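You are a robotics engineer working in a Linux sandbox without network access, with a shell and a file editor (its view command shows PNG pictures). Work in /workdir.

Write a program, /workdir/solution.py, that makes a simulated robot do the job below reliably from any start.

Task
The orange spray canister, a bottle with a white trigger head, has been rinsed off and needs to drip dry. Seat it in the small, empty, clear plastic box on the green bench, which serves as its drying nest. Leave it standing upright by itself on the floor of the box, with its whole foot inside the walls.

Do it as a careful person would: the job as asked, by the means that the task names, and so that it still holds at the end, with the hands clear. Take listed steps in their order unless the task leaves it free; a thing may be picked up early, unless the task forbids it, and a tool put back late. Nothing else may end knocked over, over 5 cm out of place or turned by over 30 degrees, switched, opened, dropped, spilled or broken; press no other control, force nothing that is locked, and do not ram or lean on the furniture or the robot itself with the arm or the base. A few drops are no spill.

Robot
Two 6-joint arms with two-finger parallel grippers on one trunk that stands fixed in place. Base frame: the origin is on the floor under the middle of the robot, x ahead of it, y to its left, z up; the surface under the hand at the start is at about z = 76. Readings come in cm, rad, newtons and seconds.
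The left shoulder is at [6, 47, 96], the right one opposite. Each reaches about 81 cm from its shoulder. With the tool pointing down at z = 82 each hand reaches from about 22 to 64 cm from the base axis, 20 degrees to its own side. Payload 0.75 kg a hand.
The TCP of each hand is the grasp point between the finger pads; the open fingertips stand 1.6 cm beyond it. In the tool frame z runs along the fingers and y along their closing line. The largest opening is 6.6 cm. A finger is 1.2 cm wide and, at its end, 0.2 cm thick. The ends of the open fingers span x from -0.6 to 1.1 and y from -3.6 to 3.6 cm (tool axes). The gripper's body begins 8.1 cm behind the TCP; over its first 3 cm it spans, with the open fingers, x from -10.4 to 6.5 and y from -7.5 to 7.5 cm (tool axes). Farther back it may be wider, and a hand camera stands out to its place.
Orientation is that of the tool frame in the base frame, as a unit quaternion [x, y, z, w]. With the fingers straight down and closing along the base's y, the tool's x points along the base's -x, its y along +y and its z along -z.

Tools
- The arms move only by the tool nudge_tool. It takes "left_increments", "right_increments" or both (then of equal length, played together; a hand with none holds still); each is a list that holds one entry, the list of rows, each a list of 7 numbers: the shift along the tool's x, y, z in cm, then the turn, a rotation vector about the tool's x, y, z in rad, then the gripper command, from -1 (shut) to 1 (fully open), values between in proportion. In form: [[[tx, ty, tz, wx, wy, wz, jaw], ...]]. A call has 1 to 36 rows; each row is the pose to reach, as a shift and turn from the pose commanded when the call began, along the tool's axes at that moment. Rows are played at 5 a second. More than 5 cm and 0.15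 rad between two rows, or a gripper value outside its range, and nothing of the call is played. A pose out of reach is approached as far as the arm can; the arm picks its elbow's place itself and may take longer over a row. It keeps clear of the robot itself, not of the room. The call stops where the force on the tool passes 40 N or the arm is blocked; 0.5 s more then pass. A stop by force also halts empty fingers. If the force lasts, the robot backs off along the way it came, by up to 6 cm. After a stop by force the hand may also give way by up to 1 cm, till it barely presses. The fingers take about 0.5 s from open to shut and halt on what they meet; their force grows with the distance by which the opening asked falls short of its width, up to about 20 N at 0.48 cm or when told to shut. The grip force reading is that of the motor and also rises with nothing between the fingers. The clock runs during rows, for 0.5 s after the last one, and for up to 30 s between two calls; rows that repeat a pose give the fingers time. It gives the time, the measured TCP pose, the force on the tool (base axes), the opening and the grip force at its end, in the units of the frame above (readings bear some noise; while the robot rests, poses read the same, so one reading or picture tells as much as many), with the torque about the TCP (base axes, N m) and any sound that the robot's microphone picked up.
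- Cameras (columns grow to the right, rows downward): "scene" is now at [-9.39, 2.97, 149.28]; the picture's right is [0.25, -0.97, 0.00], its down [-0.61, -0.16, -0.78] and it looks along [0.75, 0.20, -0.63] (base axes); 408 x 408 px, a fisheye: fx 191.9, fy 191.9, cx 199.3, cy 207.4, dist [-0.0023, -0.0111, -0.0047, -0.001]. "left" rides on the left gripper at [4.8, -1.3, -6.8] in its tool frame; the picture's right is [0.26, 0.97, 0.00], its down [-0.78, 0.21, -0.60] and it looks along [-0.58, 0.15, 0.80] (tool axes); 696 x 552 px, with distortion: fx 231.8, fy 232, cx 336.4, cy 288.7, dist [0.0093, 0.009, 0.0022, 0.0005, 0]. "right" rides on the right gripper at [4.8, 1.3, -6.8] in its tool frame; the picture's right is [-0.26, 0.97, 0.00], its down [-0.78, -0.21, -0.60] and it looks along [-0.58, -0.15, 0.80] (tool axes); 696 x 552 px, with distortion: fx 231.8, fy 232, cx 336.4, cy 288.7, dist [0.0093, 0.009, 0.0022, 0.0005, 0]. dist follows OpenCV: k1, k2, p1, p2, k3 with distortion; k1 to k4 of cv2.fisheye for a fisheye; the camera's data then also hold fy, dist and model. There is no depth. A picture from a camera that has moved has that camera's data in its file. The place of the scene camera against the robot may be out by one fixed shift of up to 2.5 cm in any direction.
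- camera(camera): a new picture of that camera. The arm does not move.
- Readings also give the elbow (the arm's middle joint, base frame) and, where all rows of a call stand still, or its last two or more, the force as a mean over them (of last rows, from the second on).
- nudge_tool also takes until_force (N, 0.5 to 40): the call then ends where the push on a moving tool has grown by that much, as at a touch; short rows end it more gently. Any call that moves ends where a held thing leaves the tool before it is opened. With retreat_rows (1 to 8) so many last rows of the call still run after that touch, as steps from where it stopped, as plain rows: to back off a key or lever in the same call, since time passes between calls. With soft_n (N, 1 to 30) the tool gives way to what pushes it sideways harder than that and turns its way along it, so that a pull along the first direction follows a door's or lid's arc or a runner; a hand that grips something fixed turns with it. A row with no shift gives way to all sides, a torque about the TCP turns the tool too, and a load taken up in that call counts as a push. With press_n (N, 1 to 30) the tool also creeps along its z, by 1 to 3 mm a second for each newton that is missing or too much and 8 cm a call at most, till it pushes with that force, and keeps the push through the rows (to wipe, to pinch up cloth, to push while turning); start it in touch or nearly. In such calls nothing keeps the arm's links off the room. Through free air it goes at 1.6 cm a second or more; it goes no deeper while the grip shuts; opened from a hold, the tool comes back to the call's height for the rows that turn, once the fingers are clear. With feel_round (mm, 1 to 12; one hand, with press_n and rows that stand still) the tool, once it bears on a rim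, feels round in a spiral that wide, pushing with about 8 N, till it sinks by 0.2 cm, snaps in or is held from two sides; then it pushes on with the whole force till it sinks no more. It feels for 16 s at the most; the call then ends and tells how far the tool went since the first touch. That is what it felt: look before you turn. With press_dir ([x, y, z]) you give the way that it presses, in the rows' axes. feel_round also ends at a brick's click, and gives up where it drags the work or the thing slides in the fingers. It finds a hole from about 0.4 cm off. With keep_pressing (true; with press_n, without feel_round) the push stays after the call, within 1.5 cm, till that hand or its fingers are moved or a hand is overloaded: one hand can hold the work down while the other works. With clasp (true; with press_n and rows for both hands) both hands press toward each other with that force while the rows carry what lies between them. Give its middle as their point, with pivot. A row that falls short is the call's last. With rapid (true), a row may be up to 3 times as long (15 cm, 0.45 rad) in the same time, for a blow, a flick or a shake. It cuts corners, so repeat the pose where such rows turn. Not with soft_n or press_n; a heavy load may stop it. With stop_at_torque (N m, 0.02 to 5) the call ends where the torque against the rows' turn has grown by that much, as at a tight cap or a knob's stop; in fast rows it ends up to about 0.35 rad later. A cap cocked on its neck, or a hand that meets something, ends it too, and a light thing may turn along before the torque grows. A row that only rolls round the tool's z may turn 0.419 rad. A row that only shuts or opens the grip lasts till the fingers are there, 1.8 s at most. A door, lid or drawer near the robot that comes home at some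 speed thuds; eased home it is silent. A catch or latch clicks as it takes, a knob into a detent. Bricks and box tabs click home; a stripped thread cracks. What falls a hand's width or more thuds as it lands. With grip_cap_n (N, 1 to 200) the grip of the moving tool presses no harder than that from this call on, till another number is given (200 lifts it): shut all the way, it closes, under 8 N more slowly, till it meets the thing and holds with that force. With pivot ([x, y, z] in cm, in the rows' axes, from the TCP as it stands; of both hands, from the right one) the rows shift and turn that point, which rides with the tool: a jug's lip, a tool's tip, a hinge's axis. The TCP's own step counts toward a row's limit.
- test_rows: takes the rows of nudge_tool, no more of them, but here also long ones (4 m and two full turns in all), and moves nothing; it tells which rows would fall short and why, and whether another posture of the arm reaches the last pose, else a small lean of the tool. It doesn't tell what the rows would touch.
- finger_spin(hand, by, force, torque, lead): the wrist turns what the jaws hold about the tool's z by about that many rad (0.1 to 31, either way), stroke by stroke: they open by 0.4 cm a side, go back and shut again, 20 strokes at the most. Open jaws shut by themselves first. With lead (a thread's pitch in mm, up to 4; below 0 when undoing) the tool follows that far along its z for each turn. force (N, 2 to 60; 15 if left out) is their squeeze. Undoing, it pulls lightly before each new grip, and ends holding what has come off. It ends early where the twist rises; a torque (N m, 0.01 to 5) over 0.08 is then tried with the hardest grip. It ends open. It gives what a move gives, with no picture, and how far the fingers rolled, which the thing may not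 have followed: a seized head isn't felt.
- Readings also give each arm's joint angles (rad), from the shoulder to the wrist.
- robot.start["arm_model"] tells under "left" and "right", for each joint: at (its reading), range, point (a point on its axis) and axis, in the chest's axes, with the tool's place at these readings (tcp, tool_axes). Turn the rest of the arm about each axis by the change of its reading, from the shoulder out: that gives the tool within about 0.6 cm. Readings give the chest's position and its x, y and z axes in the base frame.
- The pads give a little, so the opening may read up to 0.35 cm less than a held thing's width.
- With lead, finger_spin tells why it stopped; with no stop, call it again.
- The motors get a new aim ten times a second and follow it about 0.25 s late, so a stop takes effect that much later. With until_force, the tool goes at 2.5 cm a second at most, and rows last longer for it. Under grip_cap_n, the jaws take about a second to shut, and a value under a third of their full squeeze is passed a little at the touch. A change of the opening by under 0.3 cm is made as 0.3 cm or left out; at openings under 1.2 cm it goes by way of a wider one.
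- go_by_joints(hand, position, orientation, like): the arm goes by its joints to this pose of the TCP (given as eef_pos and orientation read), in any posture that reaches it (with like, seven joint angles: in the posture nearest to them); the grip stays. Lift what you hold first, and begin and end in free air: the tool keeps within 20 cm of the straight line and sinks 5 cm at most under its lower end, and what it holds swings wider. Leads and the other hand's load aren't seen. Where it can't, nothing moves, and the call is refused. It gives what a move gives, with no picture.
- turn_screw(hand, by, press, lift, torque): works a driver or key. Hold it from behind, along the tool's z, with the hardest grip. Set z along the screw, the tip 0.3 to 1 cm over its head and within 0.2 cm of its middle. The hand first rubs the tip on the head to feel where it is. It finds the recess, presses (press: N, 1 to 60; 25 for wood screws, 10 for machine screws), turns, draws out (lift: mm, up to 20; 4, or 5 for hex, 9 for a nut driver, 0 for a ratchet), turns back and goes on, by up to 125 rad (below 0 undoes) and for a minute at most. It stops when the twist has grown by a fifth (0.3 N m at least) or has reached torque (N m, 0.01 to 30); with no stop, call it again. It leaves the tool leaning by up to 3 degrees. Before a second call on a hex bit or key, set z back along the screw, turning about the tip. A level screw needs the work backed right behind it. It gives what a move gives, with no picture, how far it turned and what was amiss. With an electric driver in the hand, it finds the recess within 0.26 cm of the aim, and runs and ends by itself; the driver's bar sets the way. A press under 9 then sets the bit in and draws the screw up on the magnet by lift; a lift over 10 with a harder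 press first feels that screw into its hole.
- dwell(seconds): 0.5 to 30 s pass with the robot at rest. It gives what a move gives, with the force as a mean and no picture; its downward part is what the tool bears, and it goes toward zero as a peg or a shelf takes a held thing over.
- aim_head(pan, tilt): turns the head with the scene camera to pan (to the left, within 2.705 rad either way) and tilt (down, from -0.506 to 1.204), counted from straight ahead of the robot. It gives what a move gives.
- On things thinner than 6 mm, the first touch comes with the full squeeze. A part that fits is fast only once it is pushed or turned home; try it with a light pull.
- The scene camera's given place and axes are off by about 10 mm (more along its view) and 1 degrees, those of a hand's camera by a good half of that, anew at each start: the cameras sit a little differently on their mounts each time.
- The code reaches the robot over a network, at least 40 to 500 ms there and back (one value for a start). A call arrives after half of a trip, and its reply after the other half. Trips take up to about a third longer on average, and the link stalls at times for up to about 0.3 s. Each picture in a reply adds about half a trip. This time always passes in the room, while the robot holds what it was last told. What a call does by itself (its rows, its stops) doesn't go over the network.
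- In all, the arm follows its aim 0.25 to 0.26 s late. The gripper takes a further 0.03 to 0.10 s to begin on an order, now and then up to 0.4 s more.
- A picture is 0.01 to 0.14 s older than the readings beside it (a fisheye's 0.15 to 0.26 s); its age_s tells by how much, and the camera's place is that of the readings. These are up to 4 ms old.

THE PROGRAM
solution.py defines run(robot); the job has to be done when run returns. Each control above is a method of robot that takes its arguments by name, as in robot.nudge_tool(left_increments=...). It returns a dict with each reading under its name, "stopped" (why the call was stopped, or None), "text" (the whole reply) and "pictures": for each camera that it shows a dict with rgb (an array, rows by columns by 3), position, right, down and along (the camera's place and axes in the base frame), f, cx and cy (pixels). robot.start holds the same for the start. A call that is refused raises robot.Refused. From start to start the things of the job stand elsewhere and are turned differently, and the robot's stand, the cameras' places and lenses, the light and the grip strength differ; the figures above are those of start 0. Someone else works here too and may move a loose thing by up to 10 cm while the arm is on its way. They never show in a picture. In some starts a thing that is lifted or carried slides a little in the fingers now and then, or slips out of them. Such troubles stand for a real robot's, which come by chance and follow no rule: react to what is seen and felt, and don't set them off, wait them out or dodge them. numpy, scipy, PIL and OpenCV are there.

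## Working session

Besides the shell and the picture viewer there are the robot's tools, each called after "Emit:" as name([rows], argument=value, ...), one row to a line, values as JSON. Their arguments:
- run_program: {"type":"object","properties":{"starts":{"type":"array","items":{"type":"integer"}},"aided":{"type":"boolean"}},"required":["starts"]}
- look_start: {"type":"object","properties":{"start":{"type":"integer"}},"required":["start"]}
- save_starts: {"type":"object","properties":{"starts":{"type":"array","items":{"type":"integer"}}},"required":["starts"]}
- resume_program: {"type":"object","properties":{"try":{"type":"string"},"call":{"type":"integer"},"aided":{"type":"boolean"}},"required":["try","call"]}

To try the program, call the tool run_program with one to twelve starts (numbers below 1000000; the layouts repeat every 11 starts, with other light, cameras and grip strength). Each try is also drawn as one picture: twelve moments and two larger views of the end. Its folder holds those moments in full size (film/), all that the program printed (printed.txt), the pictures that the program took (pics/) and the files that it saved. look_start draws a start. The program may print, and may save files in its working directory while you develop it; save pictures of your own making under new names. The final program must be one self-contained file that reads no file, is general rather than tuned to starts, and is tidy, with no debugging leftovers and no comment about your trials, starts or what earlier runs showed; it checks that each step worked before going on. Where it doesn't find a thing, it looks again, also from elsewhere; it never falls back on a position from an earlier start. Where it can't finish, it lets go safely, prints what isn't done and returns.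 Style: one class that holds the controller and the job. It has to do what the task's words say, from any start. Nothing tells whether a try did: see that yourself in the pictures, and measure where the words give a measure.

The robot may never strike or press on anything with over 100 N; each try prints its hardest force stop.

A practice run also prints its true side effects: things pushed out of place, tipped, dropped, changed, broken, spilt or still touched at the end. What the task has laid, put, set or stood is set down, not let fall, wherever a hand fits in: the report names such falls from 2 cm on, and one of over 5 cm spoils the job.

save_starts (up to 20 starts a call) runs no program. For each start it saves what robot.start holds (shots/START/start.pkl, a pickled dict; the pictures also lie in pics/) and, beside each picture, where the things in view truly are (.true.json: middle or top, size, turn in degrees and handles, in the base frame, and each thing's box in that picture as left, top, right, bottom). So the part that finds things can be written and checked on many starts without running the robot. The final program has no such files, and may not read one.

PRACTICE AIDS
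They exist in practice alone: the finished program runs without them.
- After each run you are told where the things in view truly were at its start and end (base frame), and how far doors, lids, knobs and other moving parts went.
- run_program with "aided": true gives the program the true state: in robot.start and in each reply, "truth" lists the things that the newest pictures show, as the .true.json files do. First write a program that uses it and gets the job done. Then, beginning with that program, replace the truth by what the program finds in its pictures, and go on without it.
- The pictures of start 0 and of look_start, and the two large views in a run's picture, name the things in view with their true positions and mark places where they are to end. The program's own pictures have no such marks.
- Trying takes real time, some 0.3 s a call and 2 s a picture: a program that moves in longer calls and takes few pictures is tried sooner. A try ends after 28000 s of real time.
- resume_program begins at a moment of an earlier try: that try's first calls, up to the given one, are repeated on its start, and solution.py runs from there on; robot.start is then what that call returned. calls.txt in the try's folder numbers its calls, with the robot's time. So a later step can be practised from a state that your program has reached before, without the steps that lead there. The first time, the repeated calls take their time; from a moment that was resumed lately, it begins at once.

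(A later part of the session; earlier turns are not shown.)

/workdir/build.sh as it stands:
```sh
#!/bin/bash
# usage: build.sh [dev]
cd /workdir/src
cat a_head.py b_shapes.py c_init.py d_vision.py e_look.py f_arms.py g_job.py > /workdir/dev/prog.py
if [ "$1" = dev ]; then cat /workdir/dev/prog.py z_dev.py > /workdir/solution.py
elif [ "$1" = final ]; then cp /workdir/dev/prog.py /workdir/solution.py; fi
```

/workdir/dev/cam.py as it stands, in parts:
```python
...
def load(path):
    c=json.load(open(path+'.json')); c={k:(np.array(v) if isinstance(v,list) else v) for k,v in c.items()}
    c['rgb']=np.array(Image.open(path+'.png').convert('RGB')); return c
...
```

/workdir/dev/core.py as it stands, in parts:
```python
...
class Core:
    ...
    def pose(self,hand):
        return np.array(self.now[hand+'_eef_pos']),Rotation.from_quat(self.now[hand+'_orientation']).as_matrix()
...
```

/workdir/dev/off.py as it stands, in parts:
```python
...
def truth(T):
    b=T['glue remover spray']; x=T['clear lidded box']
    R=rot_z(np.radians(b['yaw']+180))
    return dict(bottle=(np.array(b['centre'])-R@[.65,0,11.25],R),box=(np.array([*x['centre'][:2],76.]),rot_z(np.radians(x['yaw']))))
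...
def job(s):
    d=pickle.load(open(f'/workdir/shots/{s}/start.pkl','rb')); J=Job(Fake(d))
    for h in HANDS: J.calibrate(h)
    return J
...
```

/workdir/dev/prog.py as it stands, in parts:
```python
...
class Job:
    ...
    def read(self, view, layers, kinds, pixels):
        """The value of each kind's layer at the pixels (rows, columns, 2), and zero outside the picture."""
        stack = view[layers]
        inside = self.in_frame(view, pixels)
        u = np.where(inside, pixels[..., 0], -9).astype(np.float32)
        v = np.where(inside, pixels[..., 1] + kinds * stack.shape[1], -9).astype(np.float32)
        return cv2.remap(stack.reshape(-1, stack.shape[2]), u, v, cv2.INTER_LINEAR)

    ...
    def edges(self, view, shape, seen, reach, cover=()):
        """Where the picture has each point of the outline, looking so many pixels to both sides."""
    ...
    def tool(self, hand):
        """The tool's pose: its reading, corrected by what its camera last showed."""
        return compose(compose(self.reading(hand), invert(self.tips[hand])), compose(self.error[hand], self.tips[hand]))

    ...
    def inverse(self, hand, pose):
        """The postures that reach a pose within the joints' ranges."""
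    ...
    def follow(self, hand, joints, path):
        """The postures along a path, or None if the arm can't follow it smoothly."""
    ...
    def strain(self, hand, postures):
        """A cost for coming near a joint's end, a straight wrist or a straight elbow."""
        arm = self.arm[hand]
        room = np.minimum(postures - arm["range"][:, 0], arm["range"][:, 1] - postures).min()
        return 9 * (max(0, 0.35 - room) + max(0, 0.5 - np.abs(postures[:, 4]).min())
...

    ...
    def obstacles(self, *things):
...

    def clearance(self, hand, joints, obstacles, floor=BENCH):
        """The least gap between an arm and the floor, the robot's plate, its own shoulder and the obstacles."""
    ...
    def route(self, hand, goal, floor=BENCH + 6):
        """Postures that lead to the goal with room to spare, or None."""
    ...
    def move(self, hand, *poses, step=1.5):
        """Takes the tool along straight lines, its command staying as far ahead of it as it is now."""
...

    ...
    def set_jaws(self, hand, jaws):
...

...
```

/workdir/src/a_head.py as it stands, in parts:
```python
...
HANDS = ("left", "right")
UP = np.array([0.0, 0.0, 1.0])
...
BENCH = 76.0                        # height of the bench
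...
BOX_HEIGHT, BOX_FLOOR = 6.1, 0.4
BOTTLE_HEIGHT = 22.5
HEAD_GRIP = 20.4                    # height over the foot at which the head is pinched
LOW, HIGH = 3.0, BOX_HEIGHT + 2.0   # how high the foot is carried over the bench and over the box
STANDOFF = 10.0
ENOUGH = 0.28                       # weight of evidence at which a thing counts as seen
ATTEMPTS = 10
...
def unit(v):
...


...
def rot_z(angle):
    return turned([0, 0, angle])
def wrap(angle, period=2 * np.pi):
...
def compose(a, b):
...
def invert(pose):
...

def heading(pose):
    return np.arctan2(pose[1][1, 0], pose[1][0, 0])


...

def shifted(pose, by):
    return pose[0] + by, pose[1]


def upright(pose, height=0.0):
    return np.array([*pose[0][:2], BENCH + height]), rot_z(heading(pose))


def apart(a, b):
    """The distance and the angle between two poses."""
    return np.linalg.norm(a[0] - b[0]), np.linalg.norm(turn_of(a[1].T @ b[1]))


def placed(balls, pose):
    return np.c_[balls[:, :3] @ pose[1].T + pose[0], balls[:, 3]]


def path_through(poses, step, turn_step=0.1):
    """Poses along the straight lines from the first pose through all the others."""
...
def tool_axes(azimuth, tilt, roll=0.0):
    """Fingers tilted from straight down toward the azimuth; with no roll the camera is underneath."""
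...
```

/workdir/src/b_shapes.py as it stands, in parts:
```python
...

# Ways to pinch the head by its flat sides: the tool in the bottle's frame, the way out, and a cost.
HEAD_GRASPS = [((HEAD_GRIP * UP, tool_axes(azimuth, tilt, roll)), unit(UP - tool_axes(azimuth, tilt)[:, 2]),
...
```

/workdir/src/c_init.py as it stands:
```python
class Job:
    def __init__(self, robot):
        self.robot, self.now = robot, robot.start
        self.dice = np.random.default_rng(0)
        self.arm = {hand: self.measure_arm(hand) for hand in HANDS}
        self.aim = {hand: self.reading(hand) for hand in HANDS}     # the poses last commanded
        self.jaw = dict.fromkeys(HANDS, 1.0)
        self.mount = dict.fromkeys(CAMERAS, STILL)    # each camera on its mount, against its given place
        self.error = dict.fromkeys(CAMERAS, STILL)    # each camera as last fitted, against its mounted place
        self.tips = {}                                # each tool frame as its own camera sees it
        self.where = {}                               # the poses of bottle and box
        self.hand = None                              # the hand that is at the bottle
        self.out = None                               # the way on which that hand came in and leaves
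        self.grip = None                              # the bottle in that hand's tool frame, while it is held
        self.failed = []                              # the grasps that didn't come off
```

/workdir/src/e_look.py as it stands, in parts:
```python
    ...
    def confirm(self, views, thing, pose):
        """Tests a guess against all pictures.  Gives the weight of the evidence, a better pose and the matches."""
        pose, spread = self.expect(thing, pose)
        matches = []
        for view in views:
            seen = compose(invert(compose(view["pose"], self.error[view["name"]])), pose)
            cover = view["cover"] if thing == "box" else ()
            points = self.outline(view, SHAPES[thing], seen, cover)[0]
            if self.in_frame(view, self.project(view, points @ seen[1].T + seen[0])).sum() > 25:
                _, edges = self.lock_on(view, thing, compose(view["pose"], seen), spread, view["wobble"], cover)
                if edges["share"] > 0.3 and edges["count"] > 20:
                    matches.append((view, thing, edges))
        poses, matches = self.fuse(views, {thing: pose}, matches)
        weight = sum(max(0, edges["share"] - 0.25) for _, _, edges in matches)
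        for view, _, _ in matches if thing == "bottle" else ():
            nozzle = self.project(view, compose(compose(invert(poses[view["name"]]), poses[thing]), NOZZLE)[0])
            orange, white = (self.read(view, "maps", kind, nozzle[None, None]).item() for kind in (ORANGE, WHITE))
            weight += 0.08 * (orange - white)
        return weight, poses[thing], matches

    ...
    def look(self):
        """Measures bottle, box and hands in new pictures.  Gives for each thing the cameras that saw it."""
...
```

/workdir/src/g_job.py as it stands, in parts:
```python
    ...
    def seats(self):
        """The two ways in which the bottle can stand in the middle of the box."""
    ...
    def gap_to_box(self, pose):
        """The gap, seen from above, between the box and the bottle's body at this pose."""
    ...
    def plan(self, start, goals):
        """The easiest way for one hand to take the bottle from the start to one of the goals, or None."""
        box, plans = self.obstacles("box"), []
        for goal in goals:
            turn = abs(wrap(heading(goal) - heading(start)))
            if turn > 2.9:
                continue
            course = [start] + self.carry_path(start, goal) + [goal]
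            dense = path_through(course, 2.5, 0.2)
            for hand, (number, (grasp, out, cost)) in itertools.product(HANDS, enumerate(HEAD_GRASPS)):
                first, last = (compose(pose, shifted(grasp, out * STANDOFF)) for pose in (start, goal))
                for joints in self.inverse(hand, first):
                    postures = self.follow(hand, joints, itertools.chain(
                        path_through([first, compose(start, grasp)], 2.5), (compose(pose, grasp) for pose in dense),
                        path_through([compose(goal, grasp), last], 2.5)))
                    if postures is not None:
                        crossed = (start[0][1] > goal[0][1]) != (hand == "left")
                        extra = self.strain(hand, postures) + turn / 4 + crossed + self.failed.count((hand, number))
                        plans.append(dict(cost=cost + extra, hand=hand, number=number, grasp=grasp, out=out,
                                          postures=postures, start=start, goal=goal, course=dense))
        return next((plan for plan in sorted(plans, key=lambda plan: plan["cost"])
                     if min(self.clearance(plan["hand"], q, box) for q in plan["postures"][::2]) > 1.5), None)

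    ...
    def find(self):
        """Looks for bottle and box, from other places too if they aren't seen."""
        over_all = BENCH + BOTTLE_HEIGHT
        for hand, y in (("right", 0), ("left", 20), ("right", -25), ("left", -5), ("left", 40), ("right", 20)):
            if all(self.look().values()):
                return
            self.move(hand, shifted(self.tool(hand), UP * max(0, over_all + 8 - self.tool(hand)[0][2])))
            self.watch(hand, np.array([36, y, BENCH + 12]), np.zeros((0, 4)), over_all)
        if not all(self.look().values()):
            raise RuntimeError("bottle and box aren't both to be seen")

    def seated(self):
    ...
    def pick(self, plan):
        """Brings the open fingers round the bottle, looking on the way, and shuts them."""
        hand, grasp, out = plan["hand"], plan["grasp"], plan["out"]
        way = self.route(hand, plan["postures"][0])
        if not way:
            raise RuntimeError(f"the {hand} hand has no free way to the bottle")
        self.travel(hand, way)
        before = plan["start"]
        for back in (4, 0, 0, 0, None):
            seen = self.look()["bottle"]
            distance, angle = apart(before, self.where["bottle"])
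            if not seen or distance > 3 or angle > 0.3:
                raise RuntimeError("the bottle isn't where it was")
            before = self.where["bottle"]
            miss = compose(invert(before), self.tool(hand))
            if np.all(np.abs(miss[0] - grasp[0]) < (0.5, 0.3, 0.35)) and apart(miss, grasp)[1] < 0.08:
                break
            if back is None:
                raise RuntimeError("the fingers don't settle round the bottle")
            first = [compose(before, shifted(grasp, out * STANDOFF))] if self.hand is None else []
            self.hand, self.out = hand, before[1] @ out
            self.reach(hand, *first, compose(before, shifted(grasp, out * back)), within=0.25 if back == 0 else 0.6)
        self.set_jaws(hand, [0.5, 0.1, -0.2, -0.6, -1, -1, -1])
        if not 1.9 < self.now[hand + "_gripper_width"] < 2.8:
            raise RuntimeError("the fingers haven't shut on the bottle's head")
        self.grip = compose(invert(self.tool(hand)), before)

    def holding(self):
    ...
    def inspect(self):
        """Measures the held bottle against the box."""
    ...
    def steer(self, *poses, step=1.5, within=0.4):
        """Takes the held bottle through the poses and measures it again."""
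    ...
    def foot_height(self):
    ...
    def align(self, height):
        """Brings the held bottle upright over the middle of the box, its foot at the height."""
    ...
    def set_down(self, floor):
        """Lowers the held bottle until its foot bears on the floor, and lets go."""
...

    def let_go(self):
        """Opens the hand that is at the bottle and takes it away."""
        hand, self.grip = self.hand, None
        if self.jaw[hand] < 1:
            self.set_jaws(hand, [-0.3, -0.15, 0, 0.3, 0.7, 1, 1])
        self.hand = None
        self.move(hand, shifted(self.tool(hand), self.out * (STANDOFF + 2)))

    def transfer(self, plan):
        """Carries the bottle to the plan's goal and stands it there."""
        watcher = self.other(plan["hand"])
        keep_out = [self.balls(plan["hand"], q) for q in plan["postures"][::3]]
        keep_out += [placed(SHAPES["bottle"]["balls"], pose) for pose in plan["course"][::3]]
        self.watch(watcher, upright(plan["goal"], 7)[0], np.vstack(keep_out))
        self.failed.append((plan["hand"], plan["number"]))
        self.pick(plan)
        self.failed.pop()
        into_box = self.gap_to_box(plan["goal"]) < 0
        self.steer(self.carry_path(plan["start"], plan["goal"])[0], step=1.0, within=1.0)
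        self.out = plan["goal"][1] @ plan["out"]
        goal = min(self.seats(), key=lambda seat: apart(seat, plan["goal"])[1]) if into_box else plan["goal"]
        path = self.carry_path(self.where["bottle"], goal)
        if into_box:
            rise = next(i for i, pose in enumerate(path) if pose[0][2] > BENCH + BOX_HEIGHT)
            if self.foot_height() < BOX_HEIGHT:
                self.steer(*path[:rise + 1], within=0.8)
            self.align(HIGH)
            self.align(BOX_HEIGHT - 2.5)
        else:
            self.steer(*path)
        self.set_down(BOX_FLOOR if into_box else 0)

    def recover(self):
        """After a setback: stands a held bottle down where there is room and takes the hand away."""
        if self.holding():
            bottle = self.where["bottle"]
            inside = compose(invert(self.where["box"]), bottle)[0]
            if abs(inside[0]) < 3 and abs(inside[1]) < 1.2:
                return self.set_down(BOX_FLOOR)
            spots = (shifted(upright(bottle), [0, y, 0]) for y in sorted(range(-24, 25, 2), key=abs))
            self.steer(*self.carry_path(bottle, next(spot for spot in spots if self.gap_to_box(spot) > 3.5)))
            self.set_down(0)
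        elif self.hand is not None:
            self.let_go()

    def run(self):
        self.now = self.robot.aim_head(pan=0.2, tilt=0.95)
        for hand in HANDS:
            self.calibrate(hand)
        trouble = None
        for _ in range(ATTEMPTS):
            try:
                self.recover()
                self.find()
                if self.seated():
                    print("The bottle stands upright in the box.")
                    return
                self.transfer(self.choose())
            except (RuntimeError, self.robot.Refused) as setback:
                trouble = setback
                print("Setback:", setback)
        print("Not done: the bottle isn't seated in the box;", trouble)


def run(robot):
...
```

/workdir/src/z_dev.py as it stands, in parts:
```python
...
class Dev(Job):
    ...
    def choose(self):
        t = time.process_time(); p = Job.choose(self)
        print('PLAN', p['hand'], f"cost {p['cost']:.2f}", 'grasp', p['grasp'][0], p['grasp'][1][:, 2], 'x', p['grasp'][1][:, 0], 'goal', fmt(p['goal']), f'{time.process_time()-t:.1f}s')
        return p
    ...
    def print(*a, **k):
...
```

View /workdir/runs/006_start16/film.png

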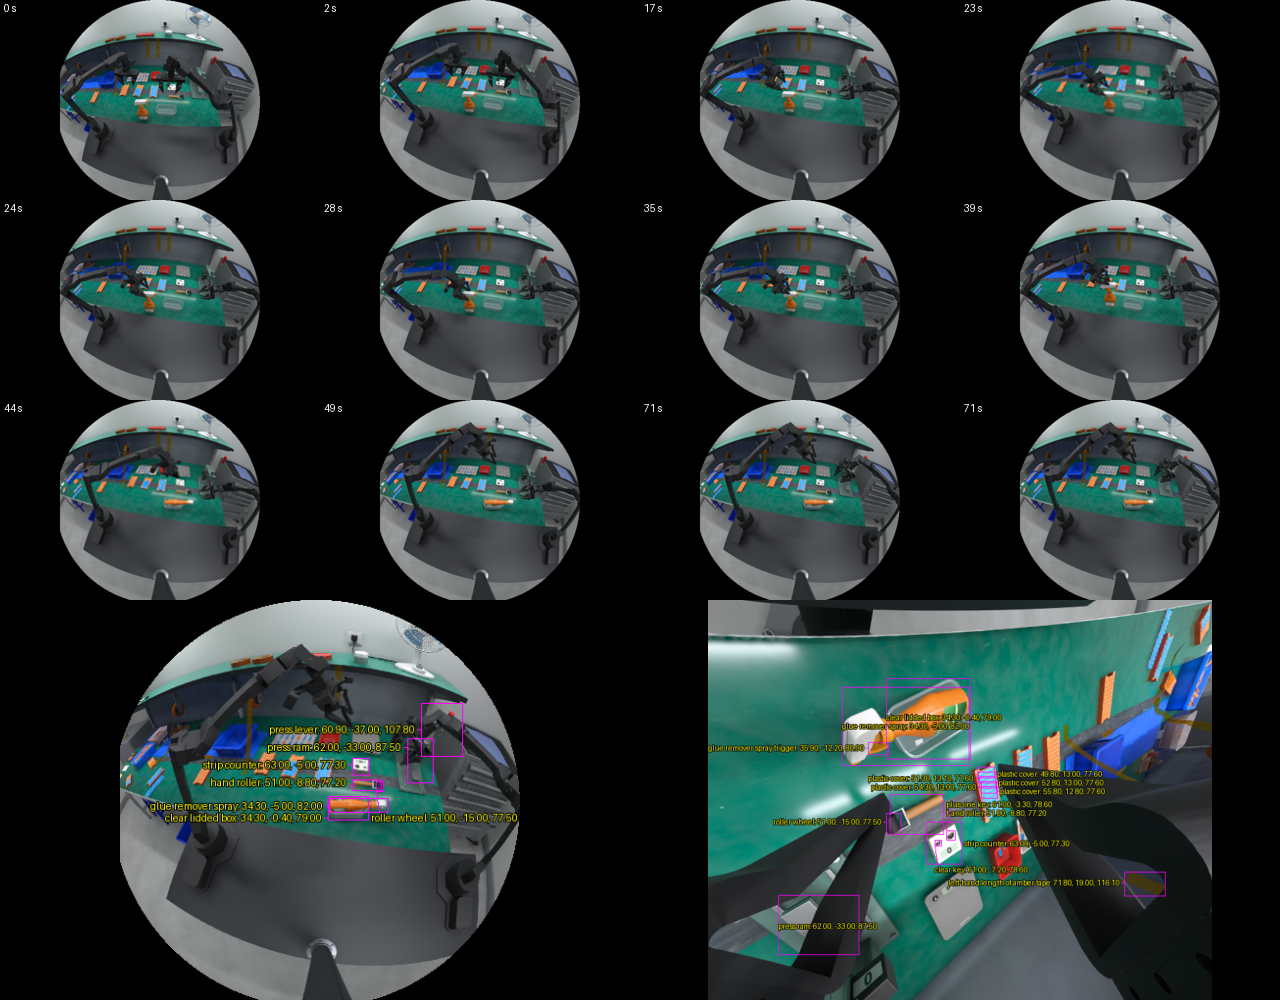

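```bash
cd /workdir/src && python3 - <<'E'
s=open('b_shapes.py').read()
s=s[:s.index('# Ways to pinch the head')]
s+='''

def grasp_list():
    """Ways to hold the bottle: the tool's pose and its way out in the bottle's frame, the jaws, a cost."""
    grasps = []
    for tilt, azimuth, roll in itertools.product((15, 30, 45, 60, 75, 85), (0, 180), (0, 180)):
        axes = tool_axes(*np.radians([azimuth, tilt, roll]))
        grasps.append(dict(pose=(20.4 * UP, axes), out=unit(UP - axes[:, 2]), jaw=1.0, widths=(1.9, 2.8),
                           cost=HEAD_COST + tilt / 60 + 0.2 * (roll == 0)))
    for tilt, azimuth in itertools.product((70, 80), NECK_AZ):
        axes = tool_axes(*np.radians([azimuth, tilt, 0]))
        grasps.append(dict(pose=(14.7 * UP - 0.2 * axes[:, 2], axes), out=-axes[:, 2], widths=(2.2, 3.4),
                           jaw=1.0 if abs(azimuth) < 40 else 0.45, cost=(80 - tilt) / 50 + abs(azimuth) / 200))
    return grasps


HEAD_COST, NECK_AZ = 3, range(-90, 91, 30)
GRASPS = grasp_list()
'''
open('b_shapes.py','w').write(s)
s=open('a_head.py').read()
s=s.replace('HEAD_GRIP = 20.4                    # height over the foot at which the head is pinched\n','')
open('a_head.py','w').write(s)
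s=open('g_job.py').read()
old=s[s.index('            for hand, (number, (grasp, out, cost))'):s.index('        return next((plan for plan in sorted(plans')]
s=s.replace(old,'''            for hand, (number, grasp) in itertools.product(HANDS, enumerate(GRASPS)):
                held, off = grasp["pose"], shifted(grasp["pose"], grasp["out"] * STANDOFF)
                for joints in self.inverse(hand, compose(start, off)):
                    postures = self.follow(hand, joints, itertools.chain(
                        (compose(start, pose) for pose in path_through([off, held], 2.5)),
                        (compose(pose, held) for pose in dense),
                        (compose(goal, pose) for pose in path_through([held, off], 2.5))))
                    if postures is not None:
                        crossed = (start[0][1] > goal[0][1]) != (hand == "left")
                        extra = self.strain(hand, postures) + turn / 4 + crossed + self.failed.count((hand, number))
                        plans.append(dict(grasp, cost=grasp["cost"] + extra, hand=hand, number=number,
                                          postures=postures, start=start, goal=goal, course=dense))
''')
s=s.replace('hand, grasp, out = plan["hand"], plan["grasp"], plan["out"]','hand, grasp, out = plan["hand"], plan["pose"], plan["out"]')
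open('g_job.py','w').write(s)
s=open('z_dev.py').read()
s=s.replace("p['grasp']","p['pose']")
open('z_dev.py','w').write(s)
E
../build.sh dev; cd ../dev; cat > t6.py <<'E'
from off import *
for s in range(11):
  J=job(s)
  J.where=truth({t['name']:t for t in json.load(open(f'../shots/{s}/pics/000_scene.true.json'))['things']})
  out=f'{s} '
  for k in range(4):
    p=J.plan(J.where['bottle'],J.seats())
    z=p['pose'][1][:,2]
    out+=f"| {p['hand'][0]} c{p['cost']:.1f} s{J.strain(p['hand'],p['postures']):.1f} {'H' if p['pose'][0][2]>18 else 'N'} t{np.degrees(np.arccos(-z[2])):.0f} az{np.degrees(np.arctan2(z[1],z[0])):.0f} turn{np.degrees(wrap(heading(p['goal'])-heading(p['start']))):.0f} cl{min(J.clearance(p['hand'],q,J.obstacles('box')) for q in p['postures']):.1f} {'R' if J.route(p['hand'],p['postures'][0]) else '-'}"
    J.failed+=[(p['hand'],p['number'])]*20
  print(out)
E
python3 t6.py
```

```text
0 | l c0.4 s0.0 N t80 az60 turn-26 cl1.6 R| l c0.5 s0.0 N t70 az-30 turn-26 cl4.8 R| l c0.6 s0.0 N t70 az60 turn-26 cl3.3 R| l c0.6 s0.4 N t80 az-30 turn-26 cl3.1 R
1 | l c0.2 s0.0 N t80 az0 turn-54 cl3.4 R| l c0.5 s0.0 N t80 az60 turn-54 cl3.3 R| l c0.7 s0.0 N t70 az60 turn-54 cl5.8 R| l c1.2 s0.8 N t80 az30 turn-54 cl2.9 R
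2 | r c2.6 s1.2 N t80 az30 turn52 cl1.5 R| l c3.7 s0.0 H t30 az180 turn52 cl11.1 R| l c3.9 s0.0 H t30 az180 turn52 cl10.9 R| l c4.0 s0.0 H t45 az180 turn52 cl11.3 R
3 | r c1.5 s0.0 N t70 az30 turn26 cl4.8 R| r c1.6 s0.3 N t80 az30 turn26 cl3.1 R| r c1.8 s0.5 N t80 az-30 turn26 cl2.4 -| r c1.8 s0.7 N t80 az0 turn26 cl3.4 R
4 | l c0.5 s0.0 N t80 az60 turn-50 cl2.5 R| l c0.5 s0.2 N t80 az-30 turn-50 cl3.1 R| l c0.6 s0.0 N t70 az-30 turn-50 cl4.8 R| l c0.6 s0.2 N t80 az30 turn-50 cl2.8 R
5 | l c0.0 s0.0 N t80 az0 turn-5 cl2.0 R| l c0.2 s0.0 N t80 az-30 turn-5 cl3.1 R| l c0.2 s0.0 N t70 az0 turn-5 cl3.9 R| l c0.4 s0.0 N t70 az-30 turn-5 cl4.8 R
6 | l c0.7 s0.0 N t70 az-90 turn0 cl3.3 R| l c0.8 s0.4 N t80 az-90 turn0 cl1.6 R| r c3.1 s2.1 N t80 az0 turn0 cl3.4 R| r c3.6 s2.4 N t80 az-30 turn0 cl2.3 R
7 | r c1.6 s0.0 N t80 az-60 turn-67 cl2.5 R| l c1.9 s0.9 N t80 az90 turn113 cl2.2 R| r c1.9 s0.1 N t80 az-90 turn-67 cl2.0 R| r c4.0 s2.2 N t70 az-60 turn-67 cl4.4 R
8 | l c1.2 s0.8 N t70 az0 turn42 cl5.0 R| l c1.4 s0.7 N t70 az60 turn42 cl1.8 R| l c1.8 s1.6 N t80 az0 turn42 cl3.4 R| l c2.7 s2.4 N t80 az30 turn42 cl3.0 R
9 | l c1.2 s0.4 N t80 az90 turn84 cl2.2 R| l c2.5 s1.9 N t80 az60 turn84 cl2.5 R| r c3.7 s1.9 N t80 az-90 turn-96 cl2.2 R| l c4.4 s0.0 H t45 az180 turn-96 cl12.3 R
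10 | l c0.5 s0.0 N t80 az60 turn-55 cl2.5 R| l c0.6 s0.2 N t80 az-30 turn-55 cl3.1 R| l c0.6 s0.0 N t70 az-30 turn-55 cl4.8 R| l c0.7 s0.0 N t70 az60 turn-55 cl4.4 R
```

```bash
cd /workdir/src && python3 - <<'E'
s=open('a_head.py').read()
old=s[s.index('def heading('):s.index('def apart(')]
s=s.replace(old,'''def shifted(pose, by):
    return pose[0] + by, pose[1]


def lean(pose):
    return np.arccos(np.clip(pose[1][2, 2], -1, 1))


def heading(pose):
    """The turn about the vertical that is left when a pose is stood up the shortest way."""
    return np.arctan2(pose[1][1, 0] - pose[1][0, 1], pose[1][0, 0] + pose[1][1, 1])


def upright(pose, height=0.0):
    return np.array([*pose[0][:2], BENCH + height]), rot_z(heading(pose))


''')
s=s.replace('ENOUGH = 0.28 ','ENOUGH = 0.35 ')
open('a_head.py','w').write(s)

s=open('b_shapes.py').read()
s=s[:s.index('def grasp_list')]+'''def grasp_list():
    """Ways to hold the bottle.  Pose and way out are in the bottle's frame; slack is how far it may slide."""
    grasps = []
    for tilt, azimuth in itertools.product((70, 80, 90), NECK_AZ):
        axes = tool_axes(*np.radians([azimuth, tilt, 0]))
        grasps.append(dict(pose=(14.7 * UP - 0.2 * axes[:, 2], axes), out=-axes[:, 2], widths=(2.2, 3.4), slack=2.0,
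                           jaw=1.0 if abs(azimuth) < 40 else 0.45, cost=(90 - tilt) / 100 + abs(azimuth) / 150))
    for tilt, azimuth, roll in itertools.product((15, 30, 45, 60, 75, 85), (0, 180), (0, 180)):
        axes = tool_axes(*np.radians([azimuth, tilt, roll]))
        grasps.append(dict(pose=(20.4 * UP, axes), out=unit(UP - axes[:, 2]), widths=(1.9, 2.8), slack=1.4,
                           jaw=1.0, cost=HEAD_COST + tilt / 60 + 0.2 * (roll == 0)))
    return grasps


HEAD_COST, NECK_AZ = 3, range(-90, 91, 30)
GRASPS = grasp_list()
'''
open('b_shapes.py','w').write(s)

s=open('e_look.py').read()
s=s.replace('max(0, edges["share"] - 0.25)','max(0, edges["share"] - 0.3)').replace('weight += 0.08 *','weight *= 1 + 0.08 *')
open('e_look.py','w').write(s)

s=open('c_init.py').read()
s=s.replace('''        self.out = None                               # the way on which that hand came in and leaves
''','''        self.grasp = None                             # the way in which that hand takes it
''')
open('c_init.py','w').write(s)

s=open('g_job.py').read()
s=s.replace('''        before = plan["start"]
''','''        if plan["jaw"] != self.jaw[hand]:
            self.set_jaws(hand, [plan["jaw"]] * 2)
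        before = plan["start"]
''')
s=s.replace('self.hand, self.out = hand, before[1] @ out','self.hand, self.grasp = hand, dict(plan)')
s=s.replace('''        self.set_jaws(hand, [0.5, 0.1, -0.2, -0.6, -1, -1, -1])
        if not 1.9 < self.now[hand + "_gripper_width"] < 2.8:
            raise RuntimeError("the fingers haven't shut on the bottle's head")''','''        self.set_jaws(hand, [0.4, 0.1, -0.2, -0.6, -1, -1, -1])
        if not plan["widths"][0] < self.now[hand + "_gripper_width"] < plan["widths"][1]:
            raise RuntimeError("the fingers haven't shut on the right part of the bottle")''')
s=s.replace('''            if all(self.look().values()):
                return
            self.set_jaws(self.hand, [-1])
''','''            if all(self.look().values()):
                slide = invert(self.grip)[0] - self.grasp["pose"][0]
                if max(slide[2], -1.3 * slide @ self.grasp["pose"][1][:, 2]) > self.grasp["slack"]:
                    raise RuntimeError("the bottle has slid in the fingers")
                return
            self.set_jaws(self.hand, [-1])
''')
old=s[s.index('    def let_go('):s.index('    def transfer(')]
s=s.replace(old,'''    def let_go(self):
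        """Opens the hand that is at the bottle and takes it away the way it came."""
        hand, grasp, self.grip = self.hand, self.grasp, None
        if self.jaw[hand] < grasp["jaw"]:
            self.set_jaws(hand, np.minimum([-0.25, -0.1, 0.1, 0.4, 0.7, 1, 1], grasp["jaw"]))
        self.hand, tool = None, self.tool(hand)
        clear = shifted(tool, tool[1] @ grasp["pose"][1].T @ grasp["out"] * (STANDOFF - 2))
        self.move(hand, clear, shifted(clear, 6 * UP))

''')
s=s.replace('''        self.out = plan["goal"][1] @ plan["out"]
''','')
old=s[s.index('    def recover('):s.index('    def run(self)')]
s=s.replace(old,'''    def recover(self):
        """After a setback: stands a held bottle down at the nearest safe place and takes the hand away."""
        if not self.holding():
            return self.hand and self.let_go()
        self.grasp["slack"] = np.inf
        self.inspect()
        bottle = self.where["bottle"]
        if self.foot_height() < 0.4:
            return self.let_go()
        if np.all(np.abs(compose(invert(self.where["box"]), bottle)[0][:2]) < (3, 1.5)):
            if self.foot_height() > BOX_HEIGHT - 1:
                self.align(HIGH)
            return self.set_down(BOX_FLOOR)
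        spots = (shifted(upright(bottle), [0, y, 0]) for y in sorted(range(-24, 25, 2), key=abs))
        spot = next(spot for spot in spots if self.gap_to_box(spot) > 1)
        if apart(spot, upright(bottle))[0] > 1 or lean(bottle) > 0.08:
            self.steer(upright(spot, self.foot_height()))
        self.set_down(0)

''')
open('g_job.py','w').write(s)
E
../build.sh dev; cd ../dev; python3 t6.py | cut -c1-110
```

```text
0 | l c0.5 s0.0 N t70 az-30 turn-26 cl4.8 R| l c0.6 s0.0 N t80 az60 turn-26 cl1.6 R| l c0.7 s0.0 N t70 az60 tu
1 | l c0.3 s0.0 N t80 az0 turn-54 cl3.4 R| l c0.7 s0.0 N t80 az60 turn-54 cl3.3 R| l c0.8 s0.0 N t70 az60 turn
2 | r c2.7 s1.2 N t80 az30 turn52 cl1.5 R| l c3.7 s0.0 H t30 az180 turn52 cl11.1 R| l c3.9 s0.0 H t30 az180 tu
3 | r c1.5 s0.0 N t70 az30 turn26 cl4.8 R| r c1.7 s0.3 N t80 az30 turn26 cl3.1 R| r c1.9 s0.7 N t80 az0 turn26
4 | l c0.6 s0.0 N t70 az-30 turn-50 cl4.8 R| l c0.7 s0.2 N t80 az-30 turn-50 cl3.1 R| l c0.7 s0.0 N t80 az60 t
5 | l c0.1 s0.0 N t80 az0 turn-5 cl2.0 R| l c0.2 s0.0 N t70 az0 turn-5 cl3.9 R| l c0.3 s0.0 N t80 az-30 turn-5
6 | l c0.8 s0.0 N t70 az-90 turn0 cl3.3 R| l c1.1 s0.4 N t80 az-90 turn0 cl1.6 R| r c3.2 s2.1 N t80 az0 turn0 
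7 | r c1.8 s0.0 N t80 az-60 turn-67 cl2.5 R| l c2.1 s0.9 N t80 az90 turn113 cl2.2 R| r c2.1 s0.1 N t80 az-90 t
8 | l c1.2 s0.8 N t70 az0 turn42 cl5.0 R| l c1.5 s0.7 N t70 az60 turn42 cl1.8 R| l c1.9 s1.6 N t80 az0 turn42 
9 | l c1.5 s0.4 N t80 az90 turn84 cl2.2 R| l c2.7 s1.9 N t80 az60 turn84 cl2.5 R| r c4.0 s1.9 N t80 az-90 turn
10 | l c0.6 s0.0 N t70 az-30 turn-55 cl4.8 R| l c0.7 s0.2 N t80 az-30 turn-55 cl3.1 R| l c0.7 s0.0 N t80 az60 
```

Emit:
run_program(starts=[16,8,6], aided=true)

```text
start 16: the program ran to its end; ended at 60 s after 49 calls; force stops 0; side effects: none; picture: runs/007_start16/film.png
truly, at the start (base frame, cm): glue remover spray middle [26.8, 17.0, 87.2], turned 94.0 degrees; sample box top [33.0, 0.0, 76.4], turned -90.0 degrees; glue remover spray trigger middle [27.0, 14.0, 94.0], turned to -0.0 degrees (shut 0.0, open 20.0); clear lidded box middle [33.0, 0.0, 79.0], turned -90.0 degrees; plastic cover middle [49.9, 29.4, 77.6], turned -94.0 degrees; plastic cover middle [51.3, 29.2, 77.6], turned -94.0 degrees; plastic cover middle [52.8, 29.1, 77.6], turned -94.0 degrees; plastic cover middle [49.8, 13.0, 77.6], turned -90.0 degrees; plastic cover middle [54.3, 29.3, 77.6], turned -94.0 degrees; plastic cover middle [51.3, 13.1, 77.6], turned -90.0 degrees; plastic cover middle [55.8, 29.1, 77.6], turned -94.0 degrees; plastic cover middle [52.8, 13.0, 77.6], turned -90.0 degrees; hand roller middle [51.0, -8.8, 77.2], turned -90.0 degrees; plastic cover middle [57.2, 28.8, 77.6], turned -94.0 degrees; grooved jig number 7 middle [56.5, 29.0, 76.8], turned -94.0 degrees; plastic cover middle [54.3, 13.0, 77.6], turned -90.0 degrees
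truly, at the end (base frame, cm): glue remover spray middle [32.5, -0.8, 87.6], turned 89.0 degrees; sample box top [33.0, 0.0, 76.4], turned -90.0 degrees; glue remover spray trigger middle [32.4, -3.9, 94.4], turned to -0.0 degrees (shut 0.0, open 20.0); clear lidded box middle [33.0, 0.0, 79.0], turned -90.0 degrees; roller wheel middle [51.0, -15.0, 77.5], turned to 0.4 degrees (shut 0.0, open 360.0); hand roller middle [51.0, -8.8, 77.2], turned -90.0 degrees; plastic cover middle [49.8, 13.0, 77.6], turned -90.0 degrees; plastic cover middle [51.3, 13.1, 77.6], turned -90.0 degrees; plastic cover middle [52.8, 13.0, 77.6], turned -90.0 degrees; press ram middle [62.0, -33.0, 87.5], slid to 0.0 (shut 0.0, open 2.8); plastic cover middle [54.3, 13.0, 77.6], turned -90.0 degrees; plastic cover middle [55.8, 12.8, 77.6], turned -90.0 degrees; clear key middle [61.0, -7.2, 78.6], slid to -0.0 (shut 0.0, open 0.2); grooved jig number 6 middle [56.5, 13.0, 76.8], turned -90.0 degrees; plastic cover middle [57.2, 12.9, 77.6], turned -90.0 degrees; plastic cover middle [58.7, 12.9, 77.6], turned -90.0 degrees
truly, parts that move: glue remover spray trigger turns from 0 (shut) to 20 (open) degrees: -0 at the start, -0 to -0 on the way, -0 at the end; roller wheel turns from 0 (shut) to 360 (open) degrees: 0.4 at the start, 0.4 to 0.4 on the way, 0.4 at the end; press ram slides from 0 (shut) to 28 (open) mm: 0 at the start, 0 to 0 on the way, 0 at the end; clear key slides from 0 (shut) to 2 (open) mm: -0 at the start, -0 to -0 on the way, -0 at the end; plus-one key slides from 0 (shut) to 2 (open) mm: -0 at the start, -0 to -0 on the way, -0 at the end; press lever turns from 0 (shut) to 80 (open) degrees: -0 at the start, -0 to -0 on the way, -0 at the end
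The bottle stands upright in the box.

start 8: the program ran to its end; ended at 88 s after 73 calls; force stops 0; side effects: none; picture: runs/007_start8/film.png
truly, at the start (base frame, cm): glue remover spray middle [29.5, 31.9, 87.2], turned 48.0 degrees; sample box top [33.0, 0.0, 76.4], turned -90.0 degrees; glue remover spray trigger middle [27.5, 29.6, 94.0], turned to -0.0 degrees (shut 0.0, open 20.0); clear lidded box middle [33.0, 0.0, 79.0], turned -90.0 degrees; plastic cover middle [49.8, 13.0, 77.6], turned -90.0 degrees; plastic cover middle [51.3, 13.1, 77.6], turned -90.0 degrees; hand roller middle [51.0, -8.7, 77.2], turned -90.0 degrees; plastic cover middle [49.9, 29.4, 77.6], turned -94.0 degrees; plastic cover middle [52.8, 13.1, 77.6], turned -90.0 degrees; plastic cover middle [51.3, 29.2, 77.6], turned -94.0 degrees; plastic cover middle [54.3, 13.1, 77.6], turned -90.0 degrees; plastic cover middle [52.8, 29.1, 77.6], turned -94.0 degrees; plastic cover middle [55.8, 12.8, 77.6], turned -90.0 degrees; plastic cover middle [54.3, 29.3, 77.6], turned -94.0 degrees; roller wheel middle [51.0, -15.0, 77.5], turned to 0.4 degrees (shut 0.0, open 360.0); grooved jig number 6 middle [56.5, 13.0, 76.8], turned -90.0 degrees
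truly, at the end (base frame, cm): glue remover spray middle [38.0, 17.0, 78.3], turned 49.0 degrees; sample box top [33.0, 0.0, 76.4], turned -90.0 degrees; roller wheel middle [51.0, -15.0, 77.5], turned to 0.4 degrees (shut 0.0, open 360.0); clear lidded box middle [33.0, 0.0, 79.0], turned -90.0 degrees; hand roller middle [51.0, -8.7, 77.2], turned -90.0 degrees; glue remover spray trigger middle [41.1, 10.2, 77.8], turned to -0.0 degrees (shut 0.0, open 20.0); plastic cover middle [49.9, 29.4, 77.6], turned -94.0 degrees; plastic cover middle [51.3, 29.2, 77.6], turned -94.0 degrees; plastic cover middle [52.8, 29.1, 77.6], turned -94.0 degrees; plastic cover middle [49.8, 13.0, 77.6], turned -90.0 degrees; plastic cover middle [54.3, 29.3, 77.6], turned -94.0 degrees; press ram middle [62.0, -33.0, 87.5], slid to 0.0 (shut 0.0, open 2.8); plastic cover middle [51.3, 13.1, 77.6], turned -90.0 degrees; plastic cover middle [55.8, 29.1, 77.6], turned -94.0 degrees; clear key middle [61.0, -7.2, 78.6], slid to -0.0 (shut 0.0, open 0.2); plastic cover middle [52.8, 13.1, 77.6], turned -90.0 degrees
truly, parts that move: glue remover spray trigger turns from 0 (shut) to 20 (open) degrees: -0 at the start, -0 to -0 on the way, -0 at the end; roller wheel turns from 0 (shut) to 360 (open) degrees: 0.4 at the start, 0.4 to 0.4 on the way, 0.4 at the end; press ram slides from 0 (shut) to 28 (open) mm: 0 at the start, 0 to 0 on the way, 0 at the end; clear key slides from 0 (shut) to 2 (open) mm: -0 at the start, -0 to -0 on the way, -0 at the end; plus-one key slides from 0 (shut) to 2 (open) mm: -0 at the start, -0 to -0 on the way, -0 at the end; press lever turns from 0 (shut) to 80 (open) degrees: -0 at the start, -0 to -0 on the way, -0 at the end
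Setback: the bottle has slid in the fingers
Setback: no hand can take the bottle to the box
Setback: no hand can take the bottle to the box
Setback: no hand can take the bottle to the box
Setback: no hand can take the bottle to the box
Setback: no hand can take the bottle to the box
Setback: no hand can take the bottle to the box
Setback: no hand can take the bottle to the box
Setback: no hand can take the bottle to the box
Setback: no hand can take the bottle to the box
Not done: the bottle isn't seated in the box; no hand can take the bottle to the box

start 6: the program ran to its end; ended at 131 s after 107 calls; force stops 0; side effects: none; picture: runs/007_start6/film.png
truly, at the start (base frame, cm): glue remover spray middle [32.2, 23.1, 87.2], turned -90.0 degrees; sample box top [33.0, -5.0, 76.4], turned -90.0 degrees; glue remover spray trigger middle [32.2, 26.2, 94.0], turned to -0.0 degrees (shut 0.0, open 20.0); clear lidded box middle [33.0, -5.0, 79.0], turned -90.0 degrees; plastic cover middle [49.9, 24.4, 77.6], turned -94.0 degrees; plastic cover middle [49.8, 8.0, 77.6], turned -90.0 degrees; plastic cover middle [51.3, 24.2, 77.6], turned -94.0 degrees; plastic cover middle [51.3, 8.1, 77.6], turned -90.0 degrees; hand roller middle [51.0, -13.7, 77.2], turned -90.0 degrees; plastic cover middle [52.8, 24.1, 77.6], turned -94.0 degrees; plastic cover middle [52.8, 8.1, 77.6], turned -90.0 degrees; plastic cover middle [54.3, 24.3, 77.6], turned -94.0 degrees; plastic cover middle [54.3, 8.1, 77.6], turned -90.0 degrees; plastic cover middle [55.8, 24.1, 77.6], turned -94.0 degrees; roller wheel middle [51.0, -20.0, 77.5], turned to 0.4 degrees (shut 0.0, open 360.0); plastic cover middle [55.8, 7.8, 77.6], turned -90.0 degrees
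truly, at the end (base frame, cm): glue remover spray middle [33.0, -4.0, 87.6], turned -92.0 degrees; sample box top [33.0, -5.0, 76.4], turned -90.0 degrees; glue remover spray trigger middle [33.1, -0.9, 94.4], turned to -0.0 degrees (shut 0.0, open 20.0); clear lidded box middle [33.0, -5.0, 79.0], turned -90.0 degrees; roller wheel middle [51.0, -20.0, 77.5], turned to 0.4 degrees (shut 0.0, open 360.0); hand roller middle [51.0, -13.7, 77.2], turned -90.0 degrees; press ram middle [62.0, -38.0, 87.5], slid to 0.0 (shut 0.0, open 2.8); clear key middle [61.0, -12.2, 78.6], slid to -0.0 (shut 0.0, open 0.2); press lever middle [60.9, -42.0, 107.8], turned to -0.0 degrees (shut 0.0, open 80.0); plus-one key middle [61.0, -8.3, 78.6], slid to -0.0 (shut 0.0, open 0.2); plastic cover middle [49.8, 8.0, 77.6], turned -90.0 degrees; strip counter middle [63.0, -10.0, 77.3], turned -90.0 degrees; plastic cover middle [51.3, 8.1, 77.6], turned -90.0 degrees; plastic cover middle [52.8, 8.1, 77.6], turned -90.0 degrees; plastic cover middle [54.3, 8.1, 77.6], turned -90.0 degrees; plastic cover middle [55.8, 7.8, 77.6], turned -90.0 degrees
truly, parts that move: glue remover spray trigger turns from 0 (shut) to 20 (open) degrees: -0 at the start, -0 to -0 on the way, -0 at the end; roller wheel turns from 0 (shut) to 360 (open) degrees: 0.4 at the start, 0.4 to 0.4 on the way, 0.4 at the end; press ram slides from 0 (shut) to 28 (open) mm: 0 at the start, 0 to 0 on the way, 0 at the end; clear key slides from 0 (shut) to 2 (open) mm: -0 at the start, -0 to -0 on the way, -0 at the end; press lever turns from 0 (shut) to 80 (open) degrees: -0 at the start, -0 to -0 on the way, -0 at the end; plus-one key slides from 0 (shut) to 2 (open) mm: -0 at the start, -0 to -0 on the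 way, -0 at the end
Setback: the held bottle and the box aren't both to be seen
Setback: the held bottle and the box aren't both to be seen
The bottle stands upright in the box.
```

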